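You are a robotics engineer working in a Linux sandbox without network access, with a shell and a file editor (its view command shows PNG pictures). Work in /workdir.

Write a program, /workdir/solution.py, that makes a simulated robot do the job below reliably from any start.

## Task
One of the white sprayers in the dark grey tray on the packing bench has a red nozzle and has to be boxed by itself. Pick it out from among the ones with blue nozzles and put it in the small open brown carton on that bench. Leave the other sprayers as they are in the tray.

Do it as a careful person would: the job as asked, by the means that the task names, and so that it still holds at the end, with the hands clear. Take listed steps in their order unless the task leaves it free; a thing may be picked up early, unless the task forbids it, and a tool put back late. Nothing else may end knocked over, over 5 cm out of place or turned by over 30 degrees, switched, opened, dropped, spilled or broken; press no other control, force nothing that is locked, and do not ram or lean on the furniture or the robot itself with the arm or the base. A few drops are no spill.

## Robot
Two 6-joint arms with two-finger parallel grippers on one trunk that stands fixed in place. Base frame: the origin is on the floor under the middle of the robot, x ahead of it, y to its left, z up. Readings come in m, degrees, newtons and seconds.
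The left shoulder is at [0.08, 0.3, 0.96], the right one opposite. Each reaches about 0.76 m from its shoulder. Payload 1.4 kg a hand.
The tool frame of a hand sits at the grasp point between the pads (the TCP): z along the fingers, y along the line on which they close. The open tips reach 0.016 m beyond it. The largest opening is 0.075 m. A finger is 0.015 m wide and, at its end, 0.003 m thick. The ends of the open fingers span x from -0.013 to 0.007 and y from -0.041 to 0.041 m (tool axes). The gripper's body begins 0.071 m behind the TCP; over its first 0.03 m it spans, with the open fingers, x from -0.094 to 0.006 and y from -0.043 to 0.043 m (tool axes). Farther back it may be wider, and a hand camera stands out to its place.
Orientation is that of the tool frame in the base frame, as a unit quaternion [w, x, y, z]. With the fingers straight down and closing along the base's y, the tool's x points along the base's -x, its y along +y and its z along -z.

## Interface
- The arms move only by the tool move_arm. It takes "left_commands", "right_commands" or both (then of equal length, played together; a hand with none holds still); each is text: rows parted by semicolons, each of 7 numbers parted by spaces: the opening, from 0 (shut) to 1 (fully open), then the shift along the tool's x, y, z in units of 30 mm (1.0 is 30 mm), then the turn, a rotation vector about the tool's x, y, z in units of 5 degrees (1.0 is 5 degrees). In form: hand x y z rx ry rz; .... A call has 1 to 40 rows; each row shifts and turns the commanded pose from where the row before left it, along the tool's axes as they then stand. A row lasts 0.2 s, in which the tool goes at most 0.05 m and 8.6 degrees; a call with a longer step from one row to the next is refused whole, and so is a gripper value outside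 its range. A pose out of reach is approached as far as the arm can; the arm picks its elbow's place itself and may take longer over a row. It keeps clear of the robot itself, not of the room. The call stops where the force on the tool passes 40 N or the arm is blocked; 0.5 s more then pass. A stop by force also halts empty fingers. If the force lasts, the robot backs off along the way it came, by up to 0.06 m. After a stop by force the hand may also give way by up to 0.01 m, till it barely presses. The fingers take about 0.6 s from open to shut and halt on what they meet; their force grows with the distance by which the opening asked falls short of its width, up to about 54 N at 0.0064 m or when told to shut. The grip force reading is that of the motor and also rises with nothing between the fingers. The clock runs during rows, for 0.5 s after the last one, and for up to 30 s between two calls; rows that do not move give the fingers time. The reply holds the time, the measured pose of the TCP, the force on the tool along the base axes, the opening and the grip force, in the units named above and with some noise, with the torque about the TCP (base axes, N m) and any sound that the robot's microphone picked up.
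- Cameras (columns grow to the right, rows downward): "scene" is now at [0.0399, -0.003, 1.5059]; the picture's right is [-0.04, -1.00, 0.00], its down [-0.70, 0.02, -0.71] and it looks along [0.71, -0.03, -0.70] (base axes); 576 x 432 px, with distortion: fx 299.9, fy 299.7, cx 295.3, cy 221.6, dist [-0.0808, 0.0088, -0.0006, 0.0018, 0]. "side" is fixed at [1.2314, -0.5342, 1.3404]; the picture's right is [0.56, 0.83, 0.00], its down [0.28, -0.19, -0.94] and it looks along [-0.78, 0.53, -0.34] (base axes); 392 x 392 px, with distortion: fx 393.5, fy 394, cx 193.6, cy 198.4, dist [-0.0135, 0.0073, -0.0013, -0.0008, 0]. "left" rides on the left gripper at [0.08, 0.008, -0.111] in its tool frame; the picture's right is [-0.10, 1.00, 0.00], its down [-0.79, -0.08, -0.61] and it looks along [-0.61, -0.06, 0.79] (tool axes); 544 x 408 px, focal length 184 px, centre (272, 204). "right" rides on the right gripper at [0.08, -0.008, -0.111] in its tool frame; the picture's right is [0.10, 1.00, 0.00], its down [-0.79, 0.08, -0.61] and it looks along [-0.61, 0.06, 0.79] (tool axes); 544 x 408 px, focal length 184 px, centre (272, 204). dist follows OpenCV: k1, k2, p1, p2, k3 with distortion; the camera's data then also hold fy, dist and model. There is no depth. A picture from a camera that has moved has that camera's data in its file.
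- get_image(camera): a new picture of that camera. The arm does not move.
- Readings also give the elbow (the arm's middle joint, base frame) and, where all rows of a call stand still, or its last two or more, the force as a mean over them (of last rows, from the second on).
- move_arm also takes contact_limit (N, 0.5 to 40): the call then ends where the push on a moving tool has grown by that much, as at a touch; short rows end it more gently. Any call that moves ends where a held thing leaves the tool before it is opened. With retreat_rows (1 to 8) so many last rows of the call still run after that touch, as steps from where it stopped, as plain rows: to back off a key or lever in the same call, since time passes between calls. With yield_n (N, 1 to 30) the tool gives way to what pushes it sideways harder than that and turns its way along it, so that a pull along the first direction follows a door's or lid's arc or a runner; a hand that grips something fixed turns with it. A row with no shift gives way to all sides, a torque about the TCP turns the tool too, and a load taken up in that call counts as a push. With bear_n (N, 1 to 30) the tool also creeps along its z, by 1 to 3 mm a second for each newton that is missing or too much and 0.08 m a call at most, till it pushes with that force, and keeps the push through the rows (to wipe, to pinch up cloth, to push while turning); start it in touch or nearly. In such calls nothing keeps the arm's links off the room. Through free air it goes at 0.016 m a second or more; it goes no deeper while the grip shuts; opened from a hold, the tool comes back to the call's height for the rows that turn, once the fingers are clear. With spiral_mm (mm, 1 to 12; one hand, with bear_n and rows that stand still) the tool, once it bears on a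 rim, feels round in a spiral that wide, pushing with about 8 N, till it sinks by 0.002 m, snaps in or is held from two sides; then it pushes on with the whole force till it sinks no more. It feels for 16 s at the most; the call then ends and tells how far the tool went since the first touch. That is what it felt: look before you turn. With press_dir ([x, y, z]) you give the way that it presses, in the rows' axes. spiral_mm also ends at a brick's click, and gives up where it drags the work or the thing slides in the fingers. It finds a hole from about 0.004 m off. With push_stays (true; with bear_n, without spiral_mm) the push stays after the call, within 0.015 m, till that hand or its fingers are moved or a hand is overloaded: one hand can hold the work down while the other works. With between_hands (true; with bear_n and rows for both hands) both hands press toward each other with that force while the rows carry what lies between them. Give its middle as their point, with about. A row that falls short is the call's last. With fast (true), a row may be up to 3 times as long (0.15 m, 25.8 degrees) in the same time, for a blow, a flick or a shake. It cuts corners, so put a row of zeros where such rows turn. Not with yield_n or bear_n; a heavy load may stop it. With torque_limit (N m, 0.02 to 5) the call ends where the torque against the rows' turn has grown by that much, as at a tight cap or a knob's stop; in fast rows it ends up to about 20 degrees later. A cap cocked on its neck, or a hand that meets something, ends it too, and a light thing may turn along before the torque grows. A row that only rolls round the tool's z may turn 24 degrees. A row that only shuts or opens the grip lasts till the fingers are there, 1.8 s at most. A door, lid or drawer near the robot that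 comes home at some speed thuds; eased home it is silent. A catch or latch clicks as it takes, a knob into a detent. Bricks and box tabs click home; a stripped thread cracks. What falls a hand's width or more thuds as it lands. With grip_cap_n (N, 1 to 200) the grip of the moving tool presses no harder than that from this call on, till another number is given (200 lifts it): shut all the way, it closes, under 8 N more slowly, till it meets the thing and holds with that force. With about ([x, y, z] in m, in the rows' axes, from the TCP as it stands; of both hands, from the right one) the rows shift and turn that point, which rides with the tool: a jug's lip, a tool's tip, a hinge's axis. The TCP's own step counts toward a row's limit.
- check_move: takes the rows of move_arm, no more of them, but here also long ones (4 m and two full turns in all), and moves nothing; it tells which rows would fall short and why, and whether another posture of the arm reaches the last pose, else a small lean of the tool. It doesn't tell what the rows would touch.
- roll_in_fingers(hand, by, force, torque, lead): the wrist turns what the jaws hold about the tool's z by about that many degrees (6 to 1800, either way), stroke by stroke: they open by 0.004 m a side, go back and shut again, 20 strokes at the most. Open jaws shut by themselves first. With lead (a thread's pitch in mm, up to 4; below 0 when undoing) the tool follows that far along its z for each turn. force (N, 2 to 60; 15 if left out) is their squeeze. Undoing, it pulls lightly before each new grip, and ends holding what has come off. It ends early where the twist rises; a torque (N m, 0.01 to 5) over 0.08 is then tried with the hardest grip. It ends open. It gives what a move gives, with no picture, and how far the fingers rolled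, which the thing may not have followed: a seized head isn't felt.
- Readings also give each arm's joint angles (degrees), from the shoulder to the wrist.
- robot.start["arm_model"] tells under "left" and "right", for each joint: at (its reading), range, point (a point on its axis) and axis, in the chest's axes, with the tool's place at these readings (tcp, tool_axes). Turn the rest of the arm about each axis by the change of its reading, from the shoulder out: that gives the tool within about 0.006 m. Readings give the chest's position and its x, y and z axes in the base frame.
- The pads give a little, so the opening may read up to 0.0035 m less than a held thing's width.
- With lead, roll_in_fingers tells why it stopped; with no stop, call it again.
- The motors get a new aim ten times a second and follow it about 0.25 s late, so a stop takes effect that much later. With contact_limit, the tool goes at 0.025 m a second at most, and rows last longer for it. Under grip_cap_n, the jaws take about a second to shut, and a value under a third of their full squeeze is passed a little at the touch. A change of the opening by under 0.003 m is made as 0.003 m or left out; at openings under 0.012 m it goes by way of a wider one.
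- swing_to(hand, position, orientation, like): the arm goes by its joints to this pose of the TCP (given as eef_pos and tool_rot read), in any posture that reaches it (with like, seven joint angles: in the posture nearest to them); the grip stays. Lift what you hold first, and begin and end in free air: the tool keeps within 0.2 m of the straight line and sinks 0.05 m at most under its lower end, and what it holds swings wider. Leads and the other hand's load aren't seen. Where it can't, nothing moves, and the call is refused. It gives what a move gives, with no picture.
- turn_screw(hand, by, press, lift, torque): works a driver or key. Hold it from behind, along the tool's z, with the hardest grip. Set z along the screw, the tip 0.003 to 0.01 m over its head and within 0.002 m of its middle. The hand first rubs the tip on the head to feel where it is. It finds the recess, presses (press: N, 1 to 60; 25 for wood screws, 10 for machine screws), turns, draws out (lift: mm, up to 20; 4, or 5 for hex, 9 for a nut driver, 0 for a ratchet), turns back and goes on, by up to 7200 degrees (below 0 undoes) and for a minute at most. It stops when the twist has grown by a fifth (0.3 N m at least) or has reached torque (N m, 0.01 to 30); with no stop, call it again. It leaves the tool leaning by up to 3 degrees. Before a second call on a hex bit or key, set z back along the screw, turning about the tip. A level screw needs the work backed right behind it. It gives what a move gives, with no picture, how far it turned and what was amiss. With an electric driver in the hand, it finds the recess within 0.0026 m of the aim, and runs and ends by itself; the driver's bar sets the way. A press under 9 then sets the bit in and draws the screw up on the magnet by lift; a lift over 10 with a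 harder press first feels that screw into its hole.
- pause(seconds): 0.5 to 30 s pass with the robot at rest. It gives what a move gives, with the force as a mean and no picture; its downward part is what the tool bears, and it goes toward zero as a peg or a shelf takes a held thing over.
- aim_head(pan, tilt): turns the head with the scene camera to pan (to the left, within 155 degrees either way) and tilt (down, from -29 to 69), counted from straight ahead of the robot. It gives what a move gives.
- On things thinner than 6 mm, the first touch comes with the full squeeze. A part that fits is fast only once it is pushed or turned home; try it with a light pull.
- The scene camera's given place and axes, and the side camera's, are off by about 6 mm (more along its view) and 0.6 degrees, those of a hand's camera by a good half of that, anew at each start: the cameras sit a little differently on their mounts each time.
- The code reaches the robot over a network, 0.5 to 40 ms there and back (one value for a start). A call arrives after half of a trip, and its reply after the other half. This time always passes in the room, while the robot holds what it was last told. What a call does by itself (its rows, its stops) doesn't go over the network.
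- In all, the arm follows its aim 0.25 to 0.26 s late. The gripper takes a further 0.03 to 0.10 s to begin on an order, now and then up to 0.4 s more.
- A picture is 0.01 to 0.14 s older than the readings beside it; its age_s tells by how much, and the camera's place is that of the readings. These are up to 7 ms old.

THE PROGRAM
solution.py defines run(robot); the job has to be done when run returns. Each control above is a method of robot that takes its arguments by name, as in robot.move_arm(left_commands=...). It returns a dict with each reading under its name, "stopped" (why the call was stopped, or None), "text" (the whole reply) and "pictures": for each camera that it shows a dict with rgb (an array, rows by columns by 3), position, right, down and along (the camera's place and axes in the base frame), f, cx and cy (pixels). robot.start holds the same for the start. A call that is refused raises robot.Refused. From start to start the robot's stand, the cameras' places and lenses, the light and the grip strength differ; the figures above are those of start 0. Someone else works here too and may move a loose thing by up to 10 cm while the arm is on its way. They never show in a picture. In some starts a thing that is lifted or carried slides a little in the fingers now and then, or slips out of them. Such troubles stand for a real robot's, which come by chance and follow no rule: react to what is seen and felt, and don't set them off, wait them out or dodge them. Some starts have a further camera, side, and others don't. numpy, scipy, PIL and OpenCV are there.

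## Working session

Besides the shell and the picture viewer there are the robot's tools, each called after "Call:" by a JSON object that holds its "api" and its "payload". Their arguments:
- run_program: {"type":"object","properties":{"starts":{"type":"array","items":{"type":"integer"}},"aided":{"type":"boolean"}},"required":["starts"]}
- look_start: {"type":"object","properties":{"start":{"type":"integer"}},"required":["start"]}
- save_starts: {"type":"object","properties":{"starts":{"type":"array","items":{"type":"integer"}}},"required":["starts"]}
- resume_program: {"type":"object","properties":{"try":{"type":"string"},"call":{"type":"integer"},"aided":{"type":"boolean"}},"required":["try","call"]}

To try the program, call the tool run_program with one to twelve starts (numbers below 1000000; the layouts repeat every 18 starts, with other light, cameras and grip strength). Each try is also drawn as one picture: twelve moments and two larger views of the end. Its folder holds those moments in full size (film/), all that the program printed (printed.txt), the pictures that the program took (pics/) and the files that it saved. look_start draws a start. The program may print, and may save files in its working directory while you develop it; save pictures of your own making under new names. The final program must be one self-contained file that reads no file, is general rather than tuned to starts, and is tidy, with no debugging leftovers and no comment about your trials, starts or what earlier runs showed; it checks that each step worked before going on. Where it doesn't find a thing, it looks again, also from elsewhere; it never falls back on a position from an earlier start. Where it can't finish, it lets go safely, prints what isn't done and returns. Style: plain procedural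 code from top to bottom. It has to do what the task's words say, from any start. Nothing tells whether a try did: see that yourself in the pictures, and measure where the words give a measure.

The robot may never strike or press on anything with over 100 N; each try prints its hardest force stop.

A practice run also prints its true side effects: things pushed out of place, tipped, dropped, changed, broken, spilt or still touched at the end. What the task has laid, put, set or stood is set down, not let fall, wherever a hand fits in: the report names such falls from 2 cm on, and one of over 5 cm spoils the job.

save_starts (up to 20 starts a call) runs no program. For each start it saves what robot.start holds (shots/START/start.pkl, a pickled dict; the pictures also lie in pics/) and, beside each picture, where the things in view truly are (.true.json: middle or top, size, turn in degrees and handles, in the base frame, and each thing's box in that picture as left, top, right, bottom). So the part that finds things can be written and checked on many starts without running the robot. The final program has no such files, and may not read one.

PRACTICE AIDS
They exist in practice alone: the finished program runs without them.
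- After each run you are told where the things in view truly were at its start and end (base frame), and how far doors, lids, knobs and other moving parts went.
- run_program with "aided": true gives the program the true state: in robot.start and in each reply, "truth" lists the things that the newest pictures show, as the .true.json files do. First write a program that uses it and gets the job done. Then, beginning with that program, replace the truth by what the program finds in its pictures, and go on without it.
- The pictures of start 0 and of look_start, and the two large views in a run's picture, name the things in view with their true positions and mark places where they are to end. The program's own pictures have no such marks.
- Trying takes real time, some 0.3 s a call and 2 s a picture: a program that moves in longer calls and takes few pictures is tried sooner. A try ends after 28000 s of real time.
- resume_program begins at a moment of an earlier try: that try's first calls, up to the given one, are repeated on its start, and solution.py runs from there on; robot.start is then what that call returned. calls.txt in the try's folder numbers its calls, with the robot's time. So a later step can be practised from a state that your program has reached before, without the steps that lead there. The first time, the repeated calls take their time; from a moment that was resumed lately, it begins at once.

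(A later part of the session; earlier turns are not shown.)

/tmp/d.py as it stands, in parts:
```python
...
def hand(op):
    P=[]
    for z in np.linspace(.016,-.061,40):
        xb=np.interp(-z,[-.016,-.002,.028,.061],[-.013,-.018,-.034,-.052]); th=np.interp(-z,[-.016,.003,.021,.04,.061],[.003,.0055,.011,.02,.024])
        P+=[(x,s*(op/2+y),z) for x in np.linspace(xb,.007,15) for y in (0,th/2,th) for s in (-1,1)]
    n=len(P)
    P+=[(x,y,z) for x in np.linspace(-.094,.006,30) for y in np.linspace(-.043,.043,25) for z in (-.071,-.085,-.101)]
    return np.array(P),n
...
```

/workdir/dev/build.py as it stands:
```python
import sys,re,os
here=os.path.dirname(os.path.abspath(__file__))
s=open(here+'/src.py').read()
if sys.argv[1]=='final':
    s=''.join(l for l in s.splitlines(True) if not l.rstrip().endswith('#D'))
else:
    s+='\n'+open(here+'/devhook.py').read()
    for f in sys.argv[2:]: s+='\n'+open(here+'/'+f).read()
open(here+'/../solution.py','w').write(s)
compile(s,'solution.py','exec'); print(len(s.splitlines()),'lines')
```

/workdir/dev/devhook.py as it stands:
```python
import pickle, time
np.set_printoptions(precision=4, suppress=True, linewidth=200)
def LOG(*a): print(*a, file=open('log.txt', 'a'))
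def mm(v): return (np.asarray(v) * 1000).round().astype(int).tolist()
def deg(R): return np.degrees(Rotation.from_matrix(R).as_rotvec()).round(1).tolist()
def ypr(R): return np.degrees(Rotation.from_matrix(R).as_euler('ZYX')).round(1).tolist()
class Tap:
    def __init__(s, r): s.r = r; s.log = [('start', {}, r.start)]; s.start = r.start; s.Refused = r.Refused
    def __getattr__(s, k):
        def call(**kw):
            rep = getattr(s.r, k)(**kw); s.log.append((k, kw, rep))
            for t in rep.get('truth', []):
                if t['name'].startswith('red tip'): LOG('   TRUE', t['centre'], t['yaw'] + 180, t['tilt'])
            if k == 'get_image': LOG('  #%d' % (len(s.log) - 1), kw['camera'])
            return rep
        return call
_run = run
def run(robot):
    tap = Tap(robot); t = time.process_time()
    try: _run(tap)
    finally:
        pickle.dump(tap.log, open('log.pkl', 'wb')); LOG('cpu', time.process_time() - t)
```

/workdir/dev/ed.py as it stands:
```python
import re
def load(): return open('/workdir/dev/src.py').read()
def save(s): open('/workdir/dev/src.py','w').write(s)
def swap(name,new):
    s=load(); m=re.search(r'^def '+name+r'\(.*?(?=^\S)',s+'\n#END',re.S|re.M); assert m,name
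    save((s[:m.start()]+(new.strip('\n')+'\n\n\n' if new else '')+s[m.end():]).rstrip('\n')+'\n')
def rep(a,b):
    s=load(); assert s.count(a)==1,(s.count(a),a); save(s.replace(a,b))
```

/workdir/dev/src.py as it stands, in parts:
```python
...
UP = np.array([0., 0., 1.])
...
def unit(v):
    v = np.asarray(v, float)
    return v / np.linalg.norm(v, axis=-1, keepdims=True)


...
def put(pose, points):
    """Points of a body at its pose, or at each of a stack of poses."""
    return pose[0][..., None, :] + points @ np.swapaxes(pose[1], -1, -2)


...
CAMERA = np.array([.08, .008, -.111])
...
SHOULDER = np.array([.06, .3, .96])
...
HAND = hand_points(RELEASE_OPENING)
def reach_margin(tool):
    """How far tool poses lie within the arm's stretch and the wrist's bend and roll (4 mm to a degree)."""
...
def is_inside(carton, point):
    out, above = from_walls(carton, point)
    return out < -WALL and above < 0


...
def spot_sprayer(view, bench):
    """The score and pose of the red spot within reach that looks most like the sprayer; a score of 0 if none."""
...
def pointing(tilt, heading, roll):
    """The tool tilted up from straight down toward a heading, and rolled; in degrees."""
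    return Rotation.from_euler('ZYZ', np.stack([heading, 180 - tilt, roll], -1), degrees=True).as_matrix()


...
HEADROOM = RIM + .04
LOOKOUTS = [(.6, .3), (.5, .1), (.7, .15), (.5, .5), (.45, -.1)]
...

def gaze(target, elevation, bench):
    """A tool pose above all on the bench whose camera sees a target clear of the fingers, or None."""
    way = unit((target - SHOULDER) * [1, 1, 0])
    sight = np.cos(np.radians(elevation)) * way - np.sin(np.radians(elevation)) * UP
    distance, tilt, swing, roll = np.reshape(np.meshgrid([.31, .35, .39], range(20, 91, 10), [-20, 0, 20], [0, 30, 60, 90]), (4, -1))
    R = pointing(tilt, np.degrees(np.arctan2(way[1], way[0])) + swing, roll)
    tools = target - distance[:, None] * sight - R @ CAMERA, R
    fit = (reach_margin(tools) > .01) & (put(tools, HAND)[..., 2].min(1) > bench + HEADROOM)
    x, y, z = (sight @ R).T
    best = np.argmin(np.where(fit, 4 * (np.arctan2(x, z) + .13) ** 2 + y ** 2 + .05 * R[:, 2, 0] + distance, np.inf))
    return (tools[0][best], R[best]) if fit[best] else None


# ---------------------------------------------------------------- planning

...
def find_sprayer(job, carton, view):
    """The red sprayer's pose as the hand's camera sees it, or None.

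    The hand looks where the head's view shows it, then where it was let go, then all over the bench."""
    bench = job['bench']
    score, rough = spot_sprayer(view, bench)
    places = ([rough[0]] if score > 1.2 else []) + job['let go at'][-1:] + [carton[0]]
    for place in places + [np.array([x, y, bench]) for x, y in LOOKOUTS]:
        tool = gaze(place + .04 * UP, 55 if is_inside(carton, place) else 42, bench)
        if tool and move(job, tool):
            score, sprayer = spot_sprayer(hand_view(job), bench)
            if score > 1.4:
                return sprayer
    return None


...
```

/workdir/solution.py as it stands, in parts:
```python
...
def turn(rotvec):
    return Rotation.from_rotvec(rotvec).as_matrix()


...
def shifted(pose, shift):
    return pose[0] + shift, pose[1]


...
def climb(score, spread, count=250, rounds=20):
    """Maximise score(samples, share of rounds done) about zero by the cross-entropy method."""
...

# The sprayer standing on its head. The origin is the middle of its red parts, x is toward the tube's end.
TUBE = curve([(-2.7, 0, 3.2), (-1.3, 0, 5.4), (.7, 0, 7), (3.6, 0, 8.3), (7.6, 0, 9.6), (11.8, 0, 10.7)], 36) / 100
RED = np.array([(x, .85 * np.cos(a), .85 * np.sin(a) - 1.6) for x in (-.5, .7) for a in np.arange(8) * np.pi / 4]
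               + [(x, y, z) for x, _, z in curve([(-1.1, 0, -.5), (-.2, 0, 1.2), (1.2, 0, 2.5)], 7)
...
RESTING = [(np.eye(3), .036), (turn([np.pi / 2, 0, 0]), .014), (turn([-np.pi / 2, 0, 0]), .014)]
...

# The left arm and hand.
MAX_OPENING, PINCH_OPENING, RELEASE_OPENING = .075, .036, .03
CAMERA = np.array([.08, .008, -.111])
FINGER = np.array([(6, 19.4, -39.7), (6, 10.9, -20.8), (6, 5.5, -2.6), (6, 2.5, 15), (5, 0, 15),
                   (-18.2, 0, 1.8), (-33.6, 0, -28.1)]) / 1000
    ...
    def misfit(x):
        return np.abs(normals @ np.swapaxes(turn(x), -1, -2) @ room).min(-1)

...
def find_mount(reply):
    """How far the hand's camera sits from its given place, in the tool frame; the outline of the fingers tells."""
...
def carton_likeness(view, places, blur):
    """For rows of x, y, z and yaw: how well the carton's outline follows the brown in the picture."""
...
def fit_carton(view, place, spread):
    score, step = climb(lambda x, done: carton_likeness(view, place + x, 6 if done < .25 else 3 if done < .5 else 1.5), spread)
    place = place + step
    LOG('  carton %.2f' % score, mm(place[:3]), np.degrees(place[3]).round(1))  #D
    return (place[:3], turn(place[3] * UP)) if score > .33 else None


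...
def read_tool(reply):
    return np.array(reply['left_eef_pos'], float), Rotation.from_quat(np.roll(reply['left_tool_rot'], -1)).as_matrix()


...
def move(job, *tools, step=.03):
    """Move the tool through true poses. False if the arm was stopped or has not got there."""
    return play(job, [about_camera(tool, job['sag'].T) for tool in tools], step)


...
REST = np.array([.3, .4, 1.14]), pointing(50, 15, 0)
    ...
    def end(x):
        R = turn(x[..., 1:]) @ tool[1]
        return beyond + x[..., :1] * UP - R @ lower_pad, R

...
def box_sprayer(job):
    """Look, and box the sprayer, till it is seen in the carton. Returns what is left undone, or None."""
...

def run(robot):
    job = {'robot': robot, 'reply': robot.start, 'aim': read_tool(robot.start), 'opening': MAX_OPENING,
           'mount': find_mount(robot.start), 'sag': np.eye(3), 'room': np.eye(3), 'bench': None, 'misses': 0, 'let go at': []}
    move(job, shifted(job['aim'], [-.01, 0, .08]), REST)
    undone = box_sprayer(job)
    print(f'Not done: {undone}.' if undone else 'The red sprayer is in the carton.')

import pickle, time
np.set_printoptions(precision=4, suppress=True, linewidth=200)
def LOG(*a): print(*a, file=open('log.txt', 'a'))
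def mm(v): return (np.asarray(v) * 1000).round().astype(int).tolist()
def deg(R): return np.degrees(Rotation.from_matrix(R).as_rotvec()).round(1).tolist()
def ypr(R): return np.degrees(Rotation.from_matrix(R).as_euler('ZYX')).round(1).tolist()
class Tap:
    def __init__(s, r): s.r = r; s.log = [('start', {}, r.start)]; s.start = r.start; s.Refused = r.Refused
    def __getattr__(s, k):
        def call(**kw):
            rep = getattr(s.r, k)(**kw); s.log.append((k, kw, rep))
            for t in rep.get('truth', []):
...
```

Call:
{"api": "run_program", "payload": {"starts": [9,10,11], "aided": true}}

```text
start 9: the program ran to its end; ended at 113 s after 70 calls; force stops 0; side effects: none; picture: runs/018_start9/film.png
truly, at the start (base frame, m): red tipped sprayer middle [0.571, 0.258, 0.954], turned -88.0 degrees; small open carton top [0.66, -0.11, 0.886], turned -90.0 degrees; trigger sprayer middle [0.575, 0.371, 0.954], turned -92.0 degrees; sprayer trigger middle [0.574, 0.342, 0.921], turned to -0.0 degrees (shut 0.0, open 20.0); sprayer trigger middle [0.572, 0.229, 0.921], turned to -0.0 degrees (shut 0.0, open 20.0); small carton near flap middle [0.504, -0.11, 0.974], turned to 158.0 degrees (shut -90.0, open 158.0); trigger sprayer middle [0.575, 0.484, 0.954], turned -92.0 degrees; sprayer trigger middle [0.574, 0.455, 0.921], turned to -0.0 degrees (shut 0.0, open 20.0); trigger sprayer middle [0.639, 0.371, 0.954], turned -89.0 degrees; grey lane tray middle [0.64, 0.33, 0.894], turned -90.0 degrees; sprayer trigger middle [0.64, 0.342, 0.921], turned to -0.0 degrees (shut 0.0, open 20.0); sprayer trigger middle [0.64, 0.229, 0.921], turned to -0.0 degrees (shut 0.0, open 20.0); trigger sprayer middle [0.639, 0.258, 0.954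], turned -89.0 degrees; trigger sprayer middle [0.639, 0.484, 0.954], turned -89.0 degrees; small carton right flap middle [0.66, -0.301, 0.969], turned to 158.0 degrees (shut -90.0, open 158.0); sprayer trigger middle [0.64, 0.455, 0.921], turned to -0.0 degrees (shut 0.0, open 20.0)
truly, at the end (base frame, m): red tipped sprayer middle [0.673, -0.104, 0.956], turned -83.0 degrees; small open carton top [0.66, -0.11, 0.886], turned -90.0 degrees; small carton near flap middle [0.504, -0.11, 0.974], turned to 158.0 degrees (shut -90.0, open 158.0); sprayer trigger middle [0.574, 0.455, 0.921], turned to -0.0 degrees (shut 0.0, open 20.0); sprayer trigger middle [0.574, 0.342, 0.921], turned to -0.0 degrees (shut 0.0, open 20.0); small carton right flap middle [0.66, -0.301, 0.969], turned to 158.0 degrees (shut -90.0, open 158.0); trigger sprayer middle [0.575, 0.484, 0.954], turned -92.0 degrees; trigger sprayer middle [0.575, 0.371, 0.954], turned -92.0 degrees; small open carton middle [0.66, -0.11, 0.955], turned -90.0 degrees; sprayer trigger middle [0.677, -0.132, 0.923], turned to -0.0 degrees (shut 0.0, open 20.0); sprayer trigger middle [0.64, 0.455, 0.921], turned to -0.0 degrees (shut 0.0, open 20.0); sprayer trigger middle [0.64, 0.342, 0.921], turned to -0.0 degrees (shut 0.0, open 20.0); trigger sprayer middle [0.639, 0.484, 0.954], turned -89.0 degrees; trigger sprayer middle [0.639, 0.371, 0.954], turned -89.0 degrees; grey lane tray middle [0.64, 0.33, 0.894], turned -90.0 degrees; sprayer trigger middle [0.64, 0.229, 0.921], turned to -0.0 degrees (shut 0.0, open 20.0)
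truly, parts that move: sprayer trigger turns from 0 (shut) to 20 (open) degrees: -0 at the start, -0 to -0 on the way, -0 at the end; sprayer trigger turns from 0 (shut) to 20 (open) degrees: -0 at the start, -0 to -0 on the way, -0 at the end; small carton near flap turns from -90 (shut) to 158 (open) degrees: 158 at the start, 158 to 158 on the way, 158 at the end; sprayer trigger turns from 0 (shut) to 20 (open) degrees: -0 at the start, -0 to -0 on the way, -0 at the end; sprayer trigger turns from 0 (shut) to 20 (open) degrees: -0 at the start, -0 to -0 on the way, -0 at the end; sprayer trigger turns from 0 (shut) to 20 (open) degrees: -0 at the start, -0 to -0 on the way, -0 at the end; small carton right flap turns from -90 (shut) to 158 (open) degrees: 158 at the start, 158 to 158 on the way, 158 at the end; sprayer trigger turns from 0 (shut) to 20 (open) degrees: -0 at the start, -0 to -0 on the way, -0 at the end
The red sprayer is in the carton.

start 10: the program ran to its end; ended at 111 s after 71 calls; force stops 0; side effects: none; picture: runs/018_start10/film.png
truly, at the start (base frame, m): red tipped sprayer middle [0.521, 0.258, 0.954], turned -88.0 degrees; trigger sprayer middle [0.525, 0.371, 0.954], turned -92.0 degrees; sprayer trigger middle [0.524, 0.342, 0.921], turned to -0.0 degrees (shut 0.0, open 20.0); sprayer trigger middle [0.522, 0.229, 0.921], turned to -0.0 degrees (shut 0.0, open 20.0); trigger sprayer middle [0.525, 0.484, 0.954], turned -92.0 degrees; small carton near flap middle [0.454, -0.11, 0.974], turned to 158.0 degrees (shut -90.0, open 158.0); sprayer trigger middle [0.524, 0.455, 0.921], turned to -0.0 degrees (shut 0.0, open 20.0); trigger sprayer middle [0.589, 0.371, 0.954], turned -89.0 degrees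; grey lane tray middle [0.59, 0.33, 0.894], turned -90.0 degrees; sprayer trigger middle [0.59, 0.342, 0.921], turned to -0.0 degrees (shut 0.0, open 20.0); sprayer trigger middle [0.59, 0.229, 0.921], turned to -0.0 degrees (shut 0.0, open 20.0); trigger sprayer middle [0.589, 0.258, 0.954], turned -89.0 degrees; small carton right flap middle [0.61, -0.301, 0.969], turned to 158.0 degrees (shut -90.0, open 158.0); trigger sprayer middle [0.589, 0.484, 0.954], turned -89.0 degrees; sprayer trigger middle [0.59, 0.455, 0.921], turned to -0.0 degrees (shut 0.0, open 20.0); trigger sprayer middle [0.658, 0.371, 0.954], turned -91.0 degrees
truly, at the end (base frame, m): red tipped sprayer middle [0.579, -0.158, 0.956], turned -110.0 degrees; small carton near flap middle [0.454, -0.11, 0.974], turned to 158.0 degrees (shut -90.0, open 158.0); sprayer trigger middle [0.569, -0.185, 0.923], turned to -0.0 degrees (shut 0.0, open 20.0); small carton right flap middle [0.61, -0.301, 0.969], turned to 158.0 degrees (shut -90.0, open 158.0); sprayer trigger middle [0.524, 0.455, 0.921], turned to -0.0 degrees (shut 0.0, open 20.0); sprayer trigger middle [0.524, 0.342, 0.921], turned to -0.0 degrees (shut 0.0, open 20.0); trigger sprayer middle [0.525, 0.484, 0.954], turned -92.0 degrees; trigger sprayer middle [0.525, 0.371, 0.954], turned -92.0 degrees; small open carton middle [0.61, -0.11, 0.955], turned -90.0 degrees; sprayer trigger middle [0.59, 0.455, 0.921], turned to -0.0 degrees (shut 0.0, open 20.0); sprayer trigger middle [0.59, 0.342, 0.921], turned to -0.0 degrees (shut 0.0, open 20.0); trigger sprayer middle [0.589, 0.484, 0.954], turned -89.0 degrees; trigger sprayer middle [0.589, 0.371, 0.954], turned -89.0 degrees; grey lane tray middle [0.59, 0.33, 0.894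], turned -90.0 degrees; sprayer trigger middle [0.59, 0.229, 0.921], turned to -0.0 degrees (shut 0.0, open 20.0); bench scale tare button middle [0.684, -0.49, 0.899], slid to -0.0 (shut 0.0, open 0.002)
truly, parts that move: sprayer trigger turns from 0 (shut) to 20 (open) degrees: -0 at the start, -0 to -0 on the way, -0 at the end; sprayer trigger turns from 0 (shut) to 20 (open) degrees: -0 at the start, -0 to -0 on the way, -0 at the end; small carton near flap turns from -90 (shut) to 158 (open) degrees: 158 at the start, 158 to 158 on the way, 158 at the end; sprayer trigger turns from 0 (shut) to 20 (open) degrees: -0 at the start, -0 to -0 on the way, -0 at the end; sprayer trigger turns from 0 (shut) to 20 (open) degrees: -0 at the start, -0 to -0 on the way, -0 at the end; sprayer trigger turns from 0 (shut) to 20 (open) degrees: -0 at the start, -0 to -0 on the way, -0 at the end; small carton right flap turns from -90 (shut) to 158 (open) degrees: 158 at the start, 158 to 158 on the way, 158 at the end; sprayer trigger turns from 0 (shut) to 20 (open) degrees: -0 at the start, -0 to -0 on the way, -0 at the end
The red sprayer is in the carton.

start 11: the program ran to its end; ended at 75 s after 46 calls; force stops 0; side effects: none; picture: runs/018_start11/film.png
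truly, at the start (base frame, m): red tipped sprayer middle [0.571, 0.208, 0.954], turned -88.0 degrees; small carton near flap middle [0.504, -0.16, 0.974], turned to 158.0 degrees (shut -90.0, open 158.0); sprayer trigger middle [0.574, 0.292, 0.921], turned to -0.0 degrees (shut 0.0, open 20.0); trigger sprayer middle [0.575, 0.321, 0.954], turned -92.0 degrees; trigger sprayer middle [0.575, 0.434, 0.954], turned -92.0 degrees; sprayer trigger middle [0.574, 0.405, 0.921], turned to -0.0 degrees (shut 0.0, open 20.0); sprayer trigger middle [0.572, 0.179, 0.921], turned to -0.0 degrees (shut 0.0, open 20.0); grey lane tray middle [0.64, 0.28, 0.894], turned -90.0 degrees; sprayer trigger middle [0.64, 0.292, 0.921], turned to -0.0 degrees (shut 0.0, open 20.0); trigger sprayer middle [0.639, 0.321, 0.954], turned -89.0 degrees; trigger sprayer middle [0.639, 0.434, 0.954], turned -89.0 degrees; sprayer trigger middle [0.64, 0.405, 0.921], turned to -0.0 degrees (shut 0.0, open 20.0); sprayer trigger middle [0.64, 0.179, 0.921], turned to -0.0 degrees (shut 0.0, open 20.0); small carton right flap middle [0.66, -0.351, 0.969], turned to 158.0 degrees (shut -90.0, open 158.0); trigger sprayer middle [0.639, 0.208, 0.954], turned -89.0 degrees; small open carton middle [0.66, -0.16, 0.955], turned -90.0 degrees
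truly, at the end (base frame, m): red tipped sprayer middle [0.613, -0.127, 0.956], turned -97.0 degrees; small open carton top [0.66, -0.16, 0.886], turned -90.0 degrees; small carton near flap middle [0.504, -0.16, 0.974], turned to 158.0 degrees (shut -90.0, open 158.0); sprayer trigger middle [0.61, -0.155, 0.923], turned to -0.0 degrees (shut 0.0, open 20.0); sprayer trigger middle [0.574, 0.405, 0.921], turned to -0.0 degrees (shut 0.0, open 20.0); trigger sprayer middle [0.575, 0.434, 0.954], turned -92.0 degrees; small carton right flap middle [0.66, -0.351, 0.969], turned to 158.0 degrees (shut -90.0, open 158.0); sprayer trigger middle [0.574, 0.292, 0.921], turned to -0.0 degrees (shut 0.0, open 20.0); small open carton middle [0.66, -0.16, 0.955], turned -90.0 degrees; trigger sprayer middle [0.575, 0.321, 0.954], turned -92.0 degrees; sprayer trigger middle [0.64, 0.405, 0.921], turned to -0.0 degrees (shut 0.0, open 20.0); trigger sprayer middle [0.639, 0.434, 0.954], turned -89.0 degrees; sprayer trigger middle [0.64, 0.292, 0.921], turned to -0.0 degrees (shut 0.0, open 20.0); trigger sprayer middle [0.639, 0.321, 0.954], turned -89.0 degrees; grey lane tray middle [0.64, 0.28, 0.894], turned -90.0 degrees
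truly, parts that move: small carton near flap turns from -90 (shut) to 158 (open) degrees: 158 at the start, 158 to 158 on the way, 158 at the end; sprayer trigger turns from 0 (shut) to 20 (open) degrees: -0 at the start, -0 to -0 on the way, -0 at the end; sprayer trigger turns from 0 (shut) to 20 (open) degrees: -0 at the start, -0 to -0 on the way, -0 at the end; sprayer trigger turns from 0 (shut) to 20 (open) degrees: -0 at the start, -0 to -0 on the way, -0 at the end; sprayer trigger turns from 0 (shut) to 20 (open) degrees: -0 at the start, -0 to -0 on the way, -0 at the end; sprayer trigger turns from 0 (shut) to 20 (open) degrees: -0 at the start, -0 to -0 on the way, -0 at the end; sprayer trigger turns from 0 (shut) to 20 (open) degrees: -0 at the start, -0 to -0 on the way, -0 at the end; small carton right flap turns from -90 (shut) to 158 (open) degrees: 158 at the start, 158 to 158 on the way, 158 at the end
The red sprayer is in the carton.
```

```bash
cd /workdir; for r in 018_start10 014_start4242 015_start37 015_start40; do echo == $r; grep -v TRUE runs/$r/log.txt | awk '/let down/{b=""} {b=b"\n"$0} END{print b}' | grep -E 'search|move|#' | cut -c1-130; done; python3 - <<'E'
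import pickle,cv2,numpy as np
out=[]
for s in ('018_start10','014_start4242'):
    L=pickle.load(open('/workdir/runs/%s/log.pkl'%s,'rb'))
    out.append(np.hstack([l[2]['pictures']['left']['rgb'] for l in L if l[0]=='get_image' and l[1]['camera']=='left'][-2:]))
cv2.imwrite('/workdir/v/a.png',np.vstack(out)[...,::-1])
E
```

```text
== 018_start10
move t 93.5 [626, -54, 1033] off [-1, -5, -12] [0.2, 0.8, -0.5] F [-1.0, 0.0, -2.7] w 0.0303 0.2  reach 18
move t 98.4 [300, 397, 1136] off [3, 1, 1] [0.3, -0.6, 0.1] F [2.7, -0.5, 3.8] w 0.0303 0.1  reach 106
  #68 scene
move t 104.9 [458, -180, 1160] off [-1, 4, 5] [-0.6, -0.5, 0.4] F [-5.6, 8.7, -5.0] w 0.0303 0.0  reach 26
  #70 left
  search [('1.88', [584, -176, 918], [69.7, -0.1, -0.2]), ('1.59', [599, -188, 897], [76.9, 0.8, 91.1]), ('1.38', [586, -176, 919]
move t 111.5 [300, 397, 1138] off [1, 0, -2] [-0.0, -0.2, 0.1] F [0.2, -2.2, -5.0] w 0.0303 0.1  reach 108
== 014_start4242
move t 48.3 [616, -46, 1035] off [1, -3, -14] [0.4, 1.1, -0.0] F [-5.0, 3.4, -3.5] w 0.0302 0.0  reach 30
move t 53.2 [300, 398, 1136] off [4, 4, 1] [0.2, -0.7, 0.3] F [0.3, -1.9, 0.0] w 0.0302 0.1  reach 104
  #33 scene
  search [('2.12', [624, -182, 922], [92.6, 0.1, -0.2]), ('1.74', [649, -187, 907], [83.6, 1.5, 87.7]), ('1.23', [646, -189, 903],
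move t 60.5 [519, -200, 1210] off [-2, 5, 9] [-0.9, -0.1, 0.3] F [-8.4, 12.0, -6.7] w 0.0302 0.0  reach 20
  #35 left
move t 61.6 [515, -194, 1193] off [-1, 4, 8] [-0.4, -0.6, 0.0] F [-6.3, 8.0, -4.6] w 0.0302 0.0  reach 12
  #37 left
  search [('1.84', [628, -170, 919], [91.7, 0.4, -1.0]), ('1.83', [627, -169, 921], [91.3, 0.2, -1.0]), ('1.35', [627, -167, 921],
move t 67.9 [300, 398, 1137] off [-1, 3, -1] [-0.2, -0.3, 0.6] F [-0.6, -2.5, -3.9] w 0.0302 0.1  reach 104
== 015_start37
move t 47.5 [605, -57, 1046] off [-1, -3, -12] [0.0, 0.9, -0.3] F [-2.8, 0.5, -3.3] w 0.0302 0.1  reach 38
move t 52.4 [299, 404, 1141] off [1, 0, 0] [0.1, 0.0, 0.1] F [1.6, 1.0, 2.8] w 0.0302 0.0  reach 110
  #34 scene
move t 58.8 [437, -181, 1160] off [1, 3, 7] [-0.9, -0.1, 0.4] F [-5.6, 10.1, -6.0] w 0.0302 0.1  reach 14
  #36 left
  search [('1.94', [552, -169, 918], [65.6, -0.2, 0.0]), ('1.63', [568, -177, 895], [82.9, -0.0, 91.0]), ('1.59', [568, -176, 897]
move t 65.3 [299, 403, 1140] off [1, 0, -1] [0.1, 0.1, 0.4] F [0.2, -1.9, -0.1] w 0.0302 0.0  reach 107
== 015_start40
move t 48.5 [611, -32, 1041] off [-1, -1, 3] [-0.6, -0.1, -0.5] F [-3.9, 1.1, -1.1] w 0.0302 0.0  reach 24
move t 53.0 [300, 399, 1138] off [2, 0, 1] [-0.1, -0.2, 0.3] F [2.3, -1.5, 3.4] w 0.0302 0.0  reach 108
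  #34 scene
move t 59.5 [440, -156, 1149] off [3, 2, 6] [-0.6, -0.2, 1.0] F [0.1, -0.2, -0.4] w 0.0302 0.0  reach 23
  #36 left
  search [('1.89', [579, -152, 911], [66.2, -0.6, 0.4]), ('1.77', [584, -155, 903], [67.9, -0.5, 1.7]), ('1.63', [598, -160, 885],
move t 66.1 [300, 399, 1138] off [0, 1, 0] [0.0, -0.1, 0.3] F [-0.2, -2.3, -5.3] w 0.0302 0.1  reach 108
```

View /workdir/v/a.png

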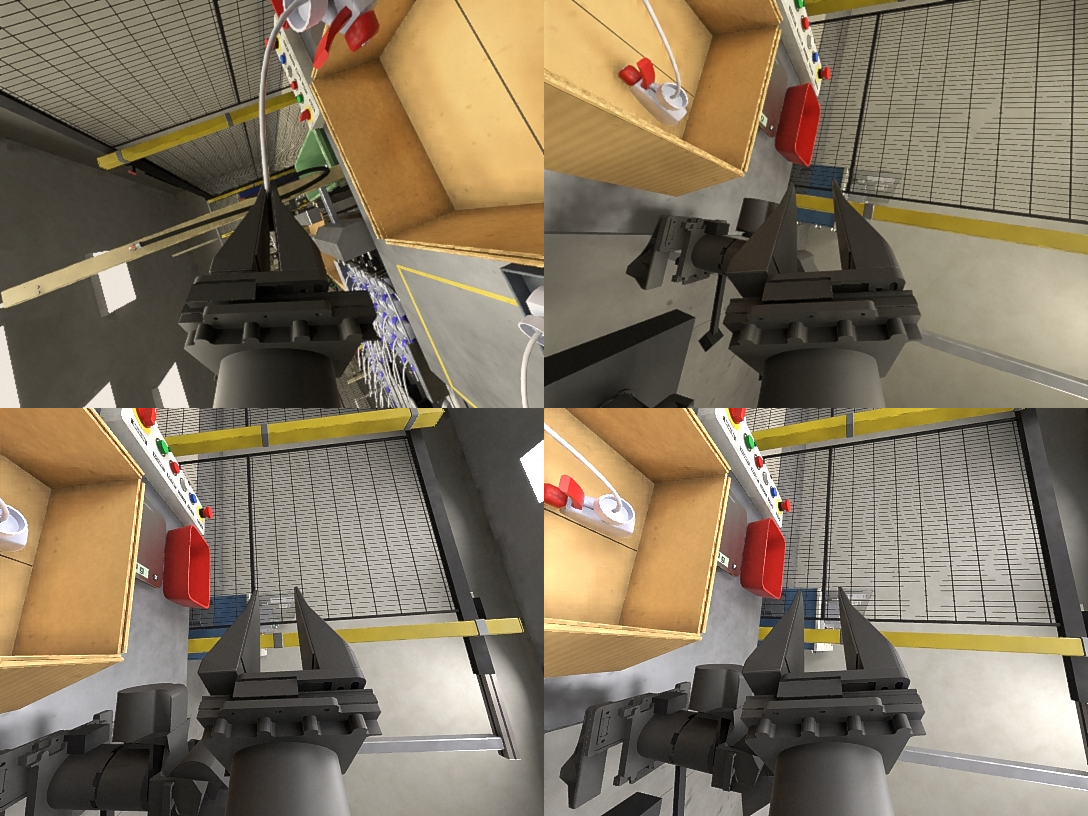

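```bash
cd /workdir/dev; cat > p1.py <<'E'
from ed import *
swap('gaze','''
def gaze(target, elevation, bench):
    """A tool pose above all on the bench whose camera sees a target clear of the fingers, or None."""
    distance, tilt, swing, roll = np.reshape(np.meshgrid([.27, .31, .35, .39], range(20, 91, 10), range(-30, 31, 15),
                                                         range(0, 91, 15)), (4, -1))
    way = unit((target - SHOULDER) * [1, 1, 0])
    sight = np.cos(np.radians(elevation)) * way - np.sin(np.radians(elevation)) * UP
    R = pointing(tilt, np.degrees(np.arctan2(way[1], way[0])) + swing, roll)
    tools = target - distance[:, None] * sight - R @ CAMERA, R
    x, y, z = (sight @ R).T
    fit = (reach_margin(tools) > .01) & (put(tools, HAND)[..., 2].min(1) > bench + HEADROOM) & (np.abs(y) < .7)
    best = np.argmin(np.where(fit, 4 * (np.arctan2(x, z) + .13) ** 2 + y ** 2 + .05 * R[:, 2, 0] + distance, np.inf))
    return (tools[0][best], R[best]) if fit[best] else None
''')
rep('''    score, rough = spot_sprayer(view, bench)
''','''    score, rough = spot_sprayer(view, bench)
    if score > 1.7 and is_inside(carton, rough[0]):
        return rough
''')
rep('''    """The red sprayer's pose as the hand's camera sees it, or None.

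    The hand looks where the head's view shows it, then where it was let go, then all over the bench."""''',
'''    """The red sprayer's pose, or None.

    Unless the head's view plainly shows it in the carton, the hand's camera looks for it:
    where that view shows it, then where it was let go, then all over the bench."""''')
E
cp src.py src_b.py; python3 p1.py; cd ..; python3 dev/build.py dev; cat > dev/g1.py <<'E'
import sys; sys.path.insert(0,'/workdir'); sys.path.insert(0,'/workdir/dev')
from solution import *
import src_b
for t,e in [((.57,.23),42),((.52,.23),42),((.57,.18),42),((.55,-.17),55),((.58,-.18),55),((.62,-.18),55),((.61,-.11),55),((.65,-.11),55),((.68,-.13),55),((.61,-.15),55),((.66,-.16),55)]+[(l,42) for l in LOOKOUTS]:
    T=np.array([*t,.955]); o=[]
    for g in (src_b.gaze,gaze):
        p=g(T,e,.88)
        if p is None: o.append('None'); continue
        d=(T-p[0])@p[1]-CAMERA; z=d@[-.61,-.06,.79]
        o.append('%s px %d %d dist %.2f'%(mm(p[0]),272+184*(d@[-.1,1,0])/z,204+184*(d@[-.79,-.08,-.61])/z,np.linalg.norm(d)))
    print(t,e,' | '.join(o))
E
python3 dev/g1.py
```

```text
879 lines
(0.57, 0.23) 42 [472, 235, 1129] px 274 99 dist 0.31 | [502, 231, 1102] px 274 99 dist 0.27
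(0.52, 0.23) 42 [422, 237, 1129] px 274 99 dist 0.31 | [452, 232, 1102] px 274 99 dist 0.27
(0.57, 0.18) 42 [473, 195, 1129] px 274 99 dist 0.31 | [502, 188, 1102] px 274 99 dist 0.27
(0.55, -0.17) 55 [433, -168, 1147] px 167 75 dist 0.31 | [449, -184, 1114] px 167 75 dist 0.27
(0.58, -0.18) 55 [470, -187, 1163] px 117 81 dist 0.31 | [487, -203, 1131] px 117 81 dist 0.27
(0.62, -0.18) 55 [515, -195, 1182] px 55 89 dist 0.31 | [494, -208, 1131] px 82 25 dist 0.27
(0.61, -0.11) 55 [493, -123, 1147] px 167 75 dist 0.31 | [512, -137, 1114] px 167 75 dist 0.27
(0.65, -0.11) 55 [542, -132, 1163] px 117 81 dist 0.31 | [561, -145, 1131] px 117 81 dist 0.27
(0.68, -0.13) 55 [580, -158, 1201] px -28 99 dist 0.31 | [557, -171, 1131] px 82 25 dist 0.27
(0.61, -0.15) 55 [500, -164, 1163] px 117 81 dist 0.31 | [518, -178, 1131] px 117 81 dist 0.27
(0.66, -0.16) 55 [558, -183, 1201] px -28 99 dist 0.31 | [536, -195, 1131] px 82 25 dist 0.27
(0.6, 0.3) 42 [502, 292, 1129] px 274 99 dist 0.31 | [532, 292, 1102] px 274 99 dist 0.27
(0.5, 0.1) 42 [408, 133, 1129] px 274 99 dist 0.31 | [435, 121, 1102] px 274 99 dist 0.27
(0.7, 0.15) 42 [562, 107, 1116] px 264 57 dist 0.31 | [572, 126, 1101] px 254 109 dist 0.31
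(0.5, 0.5) 42 [414, 452, 1129] px 274 99 dist 0.31 | [441, 465, 1102] px 274 99 dist 0.27
(0.45, -0.1) 42 [376, -36, 1129] px 274 99 dist 0.31 | [397, -57, 1102] px 274 99 dist 0.27
```

```bash
cd /workdir/dev; cat > p1.py <<'E'
from ed import *
rep('''np.reshape(np.meshgrid([.27, .31, .35, .39], range(20, 91, 10), range(-30, 31, 15),
                                                         range(0, 91, 15)), (4, -1))''','''np.reshape(
        np.meshgrid([.31, .35, .39], range(20, 91, 10), range(-30, 31, 15), range(0, 91, 15)), (4, -1))''')
E
python3 p1.py; cd ..; python3 dev/build.py dev; python3 dev/g1.py; python3 dev/build.py final; python3 -m pyflakes solution.py; awk 'length>120' solution.py | wc -l;  awk 'length>130' solution.py | wc -l
```

```text
879 lines
(0.57, 0.23) 42 [472, 235, 1129] px 274 99 dist 0.31 | [472, 235, 1129] px 274 99 dist 0.31
(0.52, 0.23) 42 [422, 237, 1129] px 274 99 dist 0.31 | [422, 237, 1129] px 274 99 dist 0.31
(0.57, 0.18) 42 [473, 195, 1129] px 274 99 dist 0.31 | [473, 195, 1129] px 274 99 dist 0.31
(0.55, -0.17) 55 [433, -168, 1147] px 167 75 dist 0.31 | [433, -168, 1147] px 167 75 dist 0.31
(0.58, -0.18) 55 [470, -187, 1163] px 117 81 dist 0.31 | [470, -187, 1163] px 117 81 dist 0.31
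(0.62, -0.18) 55 [515, -195, 1182] px 55 89 dist 0.31 | [476, -193, 1163] px 82 25 dist 0.31
(0.61, -0.11) 55 [493, -123, 1147] px 167 75 dist 0.31 | [493, -123, 1147] px 167 75 dist 0.31
(0.65, -0.11) 55 [542, -132, 1163] px 117 81 dist 0.31 | [542, -132, 1163] px 117 81 dist 0.31
(0.68, -0.13) 55 [580, -158, 1201] px -28 99 dist 0.31 | [538, -158, 1163] px 82 25 dist 0.31
(0.61, -0.15) 55 [500, -164, 1163] px 117 81 dist 0.31 | [500, -164, 1163] px 117 81 dist 0.31
(0.66, -0.16) 55 [558, -183, 1201] px -28 99 dist 0.31 | [517, -181, 1163] px 82 25 dist 0.31
(0.6, 0.3) 42 [502, 292, 1129] px 274 99 dist 0.31 | [502, 292, 1129] px 274 99 dist 0.31
(0.5, 0.1) 42 [408, 133, 1129] px 274 99 dist 0.31 | [408, 133, 1129] px 274 99 dist 0.31
(0.7, 0.15) 42 [562, 107, 1116] px 264 57 dist 0.31 | [572, 126, 1101] px 254 109 dist 0.31
(0.5, 0.5) 42 [414, 452, 1129] px 274 99 dist 0.31 | [414, 452, 1129] px 274 99 dist 0.31
(0.45, -0.1) 42 [376, -36, 1129] px 274 99 dist 0.31 | [376, -36, 1129] px 274 99 dist 0.31
840 lines
9
0
python3.13: No module named pyflakes
```

```bash
cd /workdir/dev; cat > p1.py <<'E'
from ed import *
swap('run','''
def run(robot):
    job = {
        'robot': robot,
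        'reply': robot.start,              # the newest readings
        'aim': read_tool(robot.start),     # the commanded pose of the left hand
        'opening': MAX_OPENING,            # the commanded opening of its fingers
        'mount': find_mount(robot.start),  # how far its camera sits from the given place
        'sag': np.eye(3),                  # the turn from its pose as read to its true pose
        'room': np.eye(3),                 # the axes of the room
        'bench': None,                     # the height of the bench
        'misses': 0,                       # how many pinches have not held
        'let go at': [],                   # where the sprayer has been released
    }
    raised = move(job, shifted(job['aim'], [-.01, 0, .08]), REST) or move(job, REST)
    undone = box_sprayer(job) if raised else 'the left hand could not be raised, so the red sprayer was not moved'
    print(f'Not done: {undone}.' if undone else 'The red sprayer is in the carton.')
''')
E
python3 p1.py; cd ..; python3 dev/build.py final; grep -n '.\{121,\}' solution.py; python3 - <<'E'
import ast,re,collections
s=open('/workdir/solution.py').read(); t=ast.parse(s)
loads=collections.Counter(n.id for n in ast.walk(t) if isinstance(n,ast.Name) and isinstance(n.ctx,ast.Load))
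for n in t.body:
    names=[n.name] if isinstance(n,ast.FunctionDef) else [m.id for m in ast.walk(n) if isinstance(m,ast.Name) and isinstance(m.ctx,ast.Store)] if isinstance(n,ast.Assign) else [a.asname or a.name for a in n.names] if isinstance(n,(ast.Import,ast.ImportFrom)) else []
    for k in names:
        if not loads[k]: print('unused global',k)
    if isinstance(n,ast.FunctionDef):
        st={m.id for m in ast.walk(n) if isinstance(m,ast.Name) and isinstance(m.ctx,ast.Store)}|{m.arg for m in ast.walk(n) if isinstance(m,ast.arg)}
        ld={m.id for m in ast.walk(n) if isinstance(m,ast.Name) and isinstance(m.ctx,ast.Load)}
        if st-ld-{'_'}: print('unused local',n.name,st-ld)
import builtins
defined={m.id for m in ast.walk(t) if isinstance(m,ast.Name) and isinstance(m.ctx,ast.Store)}|{m.arg for m in ast.walk(t) if isinstance(m,ast.arg)}|{m.name for m in ast.walk(t) if isinstance(m,ast.FunctionDef)}|{a.asname or a.name for m in t.body if isinstance(m,(ast.Import,ast.ImportFrom)) for a in m.names}
print('undefined',[k for k in loads if k not in defined and not hasattr(builtins,k)])
E
```

```text
850 lines
89:HEAD = np.array([(x, y, z) for x, z in [(-5.9, -3.2), (-6.8, -1.2), (-5.9, .8), (-.9, -3.2), (.8, -2.7), (1.1, 2.1), (-4.4, 3)]
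102:MOUTH = np.array([(x * HALF[0], y * HALF[1], RIM) for x in np.linspace(-.85, .85, 5) for y in np.linspace(-.85, .85, 6)])
159:    return np.min([UPPER_ARM + FOREARM - stretch, stretch - .15, (87 - abs(bend)) * .004, (117 - abs(roll)) * .004], axis=0)
230:        K=np.array([[picture['f'], 0, picture['cx'] - .5], [0, picture.get('fy', picture['f']), picture['cy'] - .5], [0, 0, 1]]),
256:    x = grid[np.argmax(np.exp(-(misfit(grid) / .018) ** 2) @ weight / weight.sum() - .01 * ((grid / doubt) ** 2).sum(1))]
319:    score, step = climb(lambda x, done: carton_likeness(view, place + x, 6 if done < .25 else 3 if done < .5 else 1.5), spread)
327:    places = np.array([(x, y, z, rotvec(job['room'])[2]) for x in np.arange(.4, .9, .025) for y in np.arange(-.5, .5, .025)
361:        moves = [np.float32([[1, 0, s * np.cos(angle) - gap * np.sin(angle)], [0, 1, s * np.sin(angle) + gap * np.cos(angle)]])
unused global _
unused local square_up {'uv'}
unused global run
undefined []
```

```bash
cd /workdir/dev; cat > p1.py <<'E'
from ed import *
rep('''HEAD = np.array([(x, y, z) for x, z in [(-5.9, -3.2), (-6.8, -1.2), (-5.9, .8), (-.9, -3.2), (.8, -2.7), (1.1, 2.1), (-4.4, 3)]
                 for y in (-1.2, 1.2)]) / 100''','''PROFILE = [(-5.9, -3.2), (-6.8, -1.2), (-5.9, .8), (-.9, -3.2), (.8, -2.7), (1.1, 2.1), (-4.4, 3)]
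HEAD = np.array([(x, y, z) for x, z in PROFILE for y in (-1.2, 1.2)]) / 100''')
rep('''RIM) for x in np.linspace(-.85, .85, 5) for y''','''RIM)
                  for x in np.linspace(-.85, .85, 5) for y''')
rep('''stretch - .15, (87 - abs(bend))''','''stretch - .15,
                   (87 - abs(bend))''')
rep('''picture['cx'] - .5], [0, picture.get('fy', picture['f']), picture['cy'] - .5], [0, 0, 1]]),''','''picture['cx'] - .5],
                    [0, picture.get('fy', picture['f']), picture['cy'] - .5], [0, 0, 1]]),''')
rep('''    x = grid[np.argmax(np.exp(-(misfit(grid) / .018) ** 2) @ weight / weight.sum() - .01 * ((grid / doubt) ** 2).sum(1))]
''','''    agreement = np.exp(-(misfit(grid) / .018) ** 2) @ weight / weight.sum()
    x = grid[np.argmax(agreement - .01 * ((grid / doubt) ** 2).sum(1))]
''')
rep('''    score, step = climb(lambda x, done: carton_likeness(view, place + x, 6 if done < .25 else 3 if done < .5 else 1.5), spread)
''','''    """The carton's pose near a place (x, y, z, yaw), or None if it is not there."""
    def likeness(x, done):
        return carton_likeness(view, place + x, 6 if done < .25 else 3 if done < .5 else 1.5)

    score, step = climb(likeness, spread)
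''')
rep('''    place = place + step
    LOG('  carton %.2f' % score, mm(place[:3]), np.degrees(place[3]).round(1))  #D
    return (place[:3], turn(place[3] * UP)) if''','''    best = place + step
    LOG('  carton %.2f' % score, mm(best[:3]), np.degrees(best[3]).round(1))  #D
    return (best[:3], turn(best[3] * UP)) if''')
rep('''[2]) for x in np.arange(.4, .9, .025) for y in np.arange(-.5, .5, .025)
''','''[2])
                       for x in np.arange(.4, .9, .025) for y in np.arange(-.5, .5, .025)
''')
rep('''        moves = [np.float32([[1, 0, s * np.cos(angle) - gap * np.sin(angle)], [0, 1, s * np.sin(angle) + gap * np.cos(angle)]])
                 for s in (-2, 0, 2)]
''','''        cos, sin = np.cos(angle), np.sin(angle)
        moves = [np.float32([[1, 0, s * cos - gap * sin], [0, 1, s * sin + gap * cos]]) for s in (-2, 0, 2)]
''')
rep('''# The sprayer standing on its head. The origin is the middle of its red parts, x is toward the tube's end.
''','''# The sprayer standing on its head. The origin is the middle of its red parts, x is toward the tube's end.
# RESTING lists the ways in which it can rest, each with the height of the origin above the bench.
''')
rep('''# The left arm and hand.
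''','''# The left arm and hand. FINGER is a finger's outline as the hand's camera sees it, with y counted from the pad.
''')
E
python3 p1.py; cd ..; python3 dev/build.py final; grep -c '.\{121,\}' solution.py; grep -n -E 'LOG|#D|open\(|pickle|truth' solution.py; sed -n '/^# -* the steps/,$p' solution.py; cp solution.py dev/sol_final_b.py
```

```text
860 lines
0
299:    """A picture from the hand, set level. It also tells how far the hand's reading is turned from the truth."""
# ---------------------------------------------------------------- the steps

def find_carton(job):
    """The carton's pose and the head's view that showed it; the head turns on until it is seen."""
    for pan, tilt in [(0, 45), (-25, 45), (25, 45), (0, 60)]:
        job['robot'].aim_head(pan=pan, tilt=tilt)
        view = head_view(job)
        carton = spot_carton(job, view)
        if carton:
            job['bench'] = carton[0][2]
            return carton, view
    return None, None


def find_sprayer(job, carton, view):
    """The red sprayer's pose, or None.

    Unless the head's view plainly shows it in the carton, the hand's camera looks for it:
    where that view shows it, then where it was let go, then all over the bench."""
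    bench = job['bench']
    score, rough = spot_sprayer(view, bench)
    if score > 1.7 and is_inside(carton, rough[0]):
        return rough
    places = ([rough[0]] if score > 1.2 else []) + job['let go at'][-1:] + [carton[0]]
    for place in places + [np.array([x, y, bench]) for x, y in LOOKOUTS]:
        tool = gaze(place + .04 * UP, 55 if is_inside(carton, place) else 42, bench)
        if tool and move(job, tool):
            score, sprayer = spot_sprayer(hand_view(job), bench)
            if score > 1.4:
                return sprayer
    return None


def take(job, carton, sprayer):
    """Close in on the tube, looking at each station, and pinch it. Returns the sprayer's pose, or None."""
    grip = choose_grip(carton, sprayer)
    if grip is None:
        return None
    grip = shifted(grip, PINCH_DEPTHS[job['misses'] % len(PINCH_DEPTHS)] * grip[1][:, 2])
    set_fingers(job, PINCH_OPENING)
    views = []
    for station, within in [(0, .04), (1, .02), (2, .015), (3, .012), (3, .012), (3, .012)]:
        tool = approach(sprayer, grip)[station]
        if not move(job, tool, step=.03 if station < 3 else .012) or station == 3 and not settle(job, tool):
            return None
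        view = focus_near(hand_view(job), sprayer[0], within)
        if view is None:
            return None
        views = views[-3:] + [view]
        score, sprayer = fit_resting(views, sprayer)
        miss = (chain(sprayer, grip)[0] - true_tool(job)[0]) @ tool[1]
        if score < 1.4:
            return None
        if station == 3 and np.abs(miss).max() < .005:
            break
    set_fingers(job, 0)
    job['misses'] += not is_holding(job)
    return sprayer if is_holding(job) else None


def look_at_grip(job, grip):
    """The tool's pose in the frame of the held sprayer as the hand's camera now sees it, or None."""
    view = hand_view(job)
    tool = true_tool(job)
    guess = chain(tool, inverse(grip))
    view = focus_near(view, guess[0], .06)
    if view is None or not is_holding(job):
        return None
    lever = guess[1] @ PINCH
    slack = (guess[0] + lever - tool[0]) @ tool[1] * [0, 1, 0]

    def penalty(x):
        slide = (x[:, :3] + turn(x[:, 3:]) @ lever - lever) @ tool[1] + slack
        return ((slide / [.025, .01, .015]) ** 2).sum(1) + ((x[:, 3:] @ tool[1] / [1.5, .8, .8]) ** 2).sum(1)

    score, sprayer = fit_sprayer([view], guess, [.008] * 3 + [.08] * 3, penalty, count=300, rounds=24)
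    return chain(inverse(sprayer), tool) if score > 1.2 else None


def set_down(job, carton, way, grip):
    """Lower the sprayer along a way till it bears on the floor, open slowly and slide the fingers off its tube.

    Returns False, with the sprayer still held or lost, if it did not get to the floor."""
    tools = [chain(pose, grip) for pose in way]
    if not (move(job, *tools[:-2], step=.02) and is_holding(job)
            and move(job, tools[-2], shifted(tools[-1], .025 * UP), shifted(tools[-1], .015 * UP), step=.012)
            and touch_down(job, .05)):
        return False
    early = (true_tool(job)[0][2] - tools[-1][0][2]) * UP
    job['let go at'].append(way[-1][0])
    set_fingers(job, RELEASE_OPENING, steps=4)
    move(job, plan_let_down(shifted(carton, early), shifted(way[-1], early), tools[-1]), step=.008)
    return True


def lift_out(job, way, grip):
    """Take the held sprayer back up along a way."""
    tools = [chain(pose, grip) for pose in way]
    above = [tool for tool in tools[:0:-1] if tool[0][2] > true_tool(job)[0][2]]
    return move(job, *above, tools[0], step=.02)


def bring_in(job, carton, grip, offset):
    """Bring the lifted sprayer over the carton, look at both once more and set it down.

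    offset leads from where the head sees a thing to where the hand finds it.
    Returns False if the hand is left caught below the carton's rim."""
    for _ in range(4):
        if not is_holding(job):
            break
        if not move(job, chain(plan_set_down(shifted(carton, offset), grip)[1][0], grip)):
            continue
        grip = look_at_grip(job, grip) or grip
        seen = find_carton(job)[0]
        if seen is None:
            break
        if np.linalg.norm(put(seen, MOUTH) - put(carton, MOUTH), axis=1).max() > .02:
            carton = seen
            continue
        margin, way = plan_set_down(shifted(carton, offset), grip)
        if margin < .005 or not is_holding(job) or set_down(job, shifted(carton, offset), way, grip):
            break
        if not lift_out(job, way, grip):
            return False
    return True


def carry(job, carton, sprayer, offset):
    """Lift the pinched sprayer and stand it in the carton. If that can't be done, lower it to where it stood,
    or, if the way back is barred, onto what is below it."""
    start = true_tool(job)
    grip = chain(inverse(sprayer), start)
    if move(job, shifted(start, .06 * UP), step=.015):
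        grip = look_at_grip(job, grip) or grip
    high = rise(job, put(inverse(grip), HEAD))
    clear = is_holding(job) and move(job, high) and bring_in(job, carton, grip, offset)
    if is_holding(job):
        if clear and move(job, high):
            move(job, shifted(chain(sprayer, grip), .015 * UP), step=.015)
        touch_down(job, put(chain(true_tool(job), inverse(grip)), HEAD)[:, 2].min() - job['bench'] + .03)


def box_sprayer(job):
    """Look, and box the sprayer, till it is seen in the carton. Returns what is left undone, or None."""
    for tries_left in range(6, -1, -1):
        carton, view = find_carton(job)
        if carton is None:
            return 'the carton was not found'
        sprayer = find_sprayer(job, carton, view)
        if sprayer is None or is_inside(carton, sprayer[0]) or not tries_left:
            break
        sprayer = take(job, carton, sprayer)
        if sprayer is not None:
            rough = focus_near(view, sprayer[0], .03)
            offset = sprayer[0] - at_height(view, rough['spot'].mean(0), job['bench'] + .036) if rough else 0
            carry(job, carton, sprayer, offset)
        if job['opening'] == 0:
            set_fingers(job, PINCH_OPENING, steps=4)
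        if not withdraw(job):
            return 'the hand could not be brought clear, and the sprayer was not seen in the carton'
    withdraw(job)
    if sprayer is None:
        return 'the red sprayer was not found'
    return None if is_inside(carton, sprayer[0]) else 'the red sprayer could not be brought into the carton'


def run(robot):
    job = {
        'robot': robot,
        'reply': robot.start,              # the newest readings
        'aim': read_tool(robot.start),     # the commanded pose of the left hand
        'opening': MAX_OPENING,            # the commanded opening of its fingers
        'mount': find_mount(robot.start),  # how far its camera sits from the given place
        'sag': np.eye(3),                  # the turn from its pose as read to its true pose
        'room': np.eye(3),                 # the axes of the room
        'bench': None,                     # the height of the bench
        'misses': 0,                       # how many pinches have not held
        'let go at': [],                   # where the sprayer has been released
    }
    raised = move(job, shifted(job['aim'], [-.01, 0, .08]), REST) or move(job, REST)
    undone = box_sprayer(job) if raised else 'the left hand could not be raised, so the red sprayer was not moved'
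    print(f'Not done: {undone}.' if undone else 'The red sprayer is in the carton.')
```

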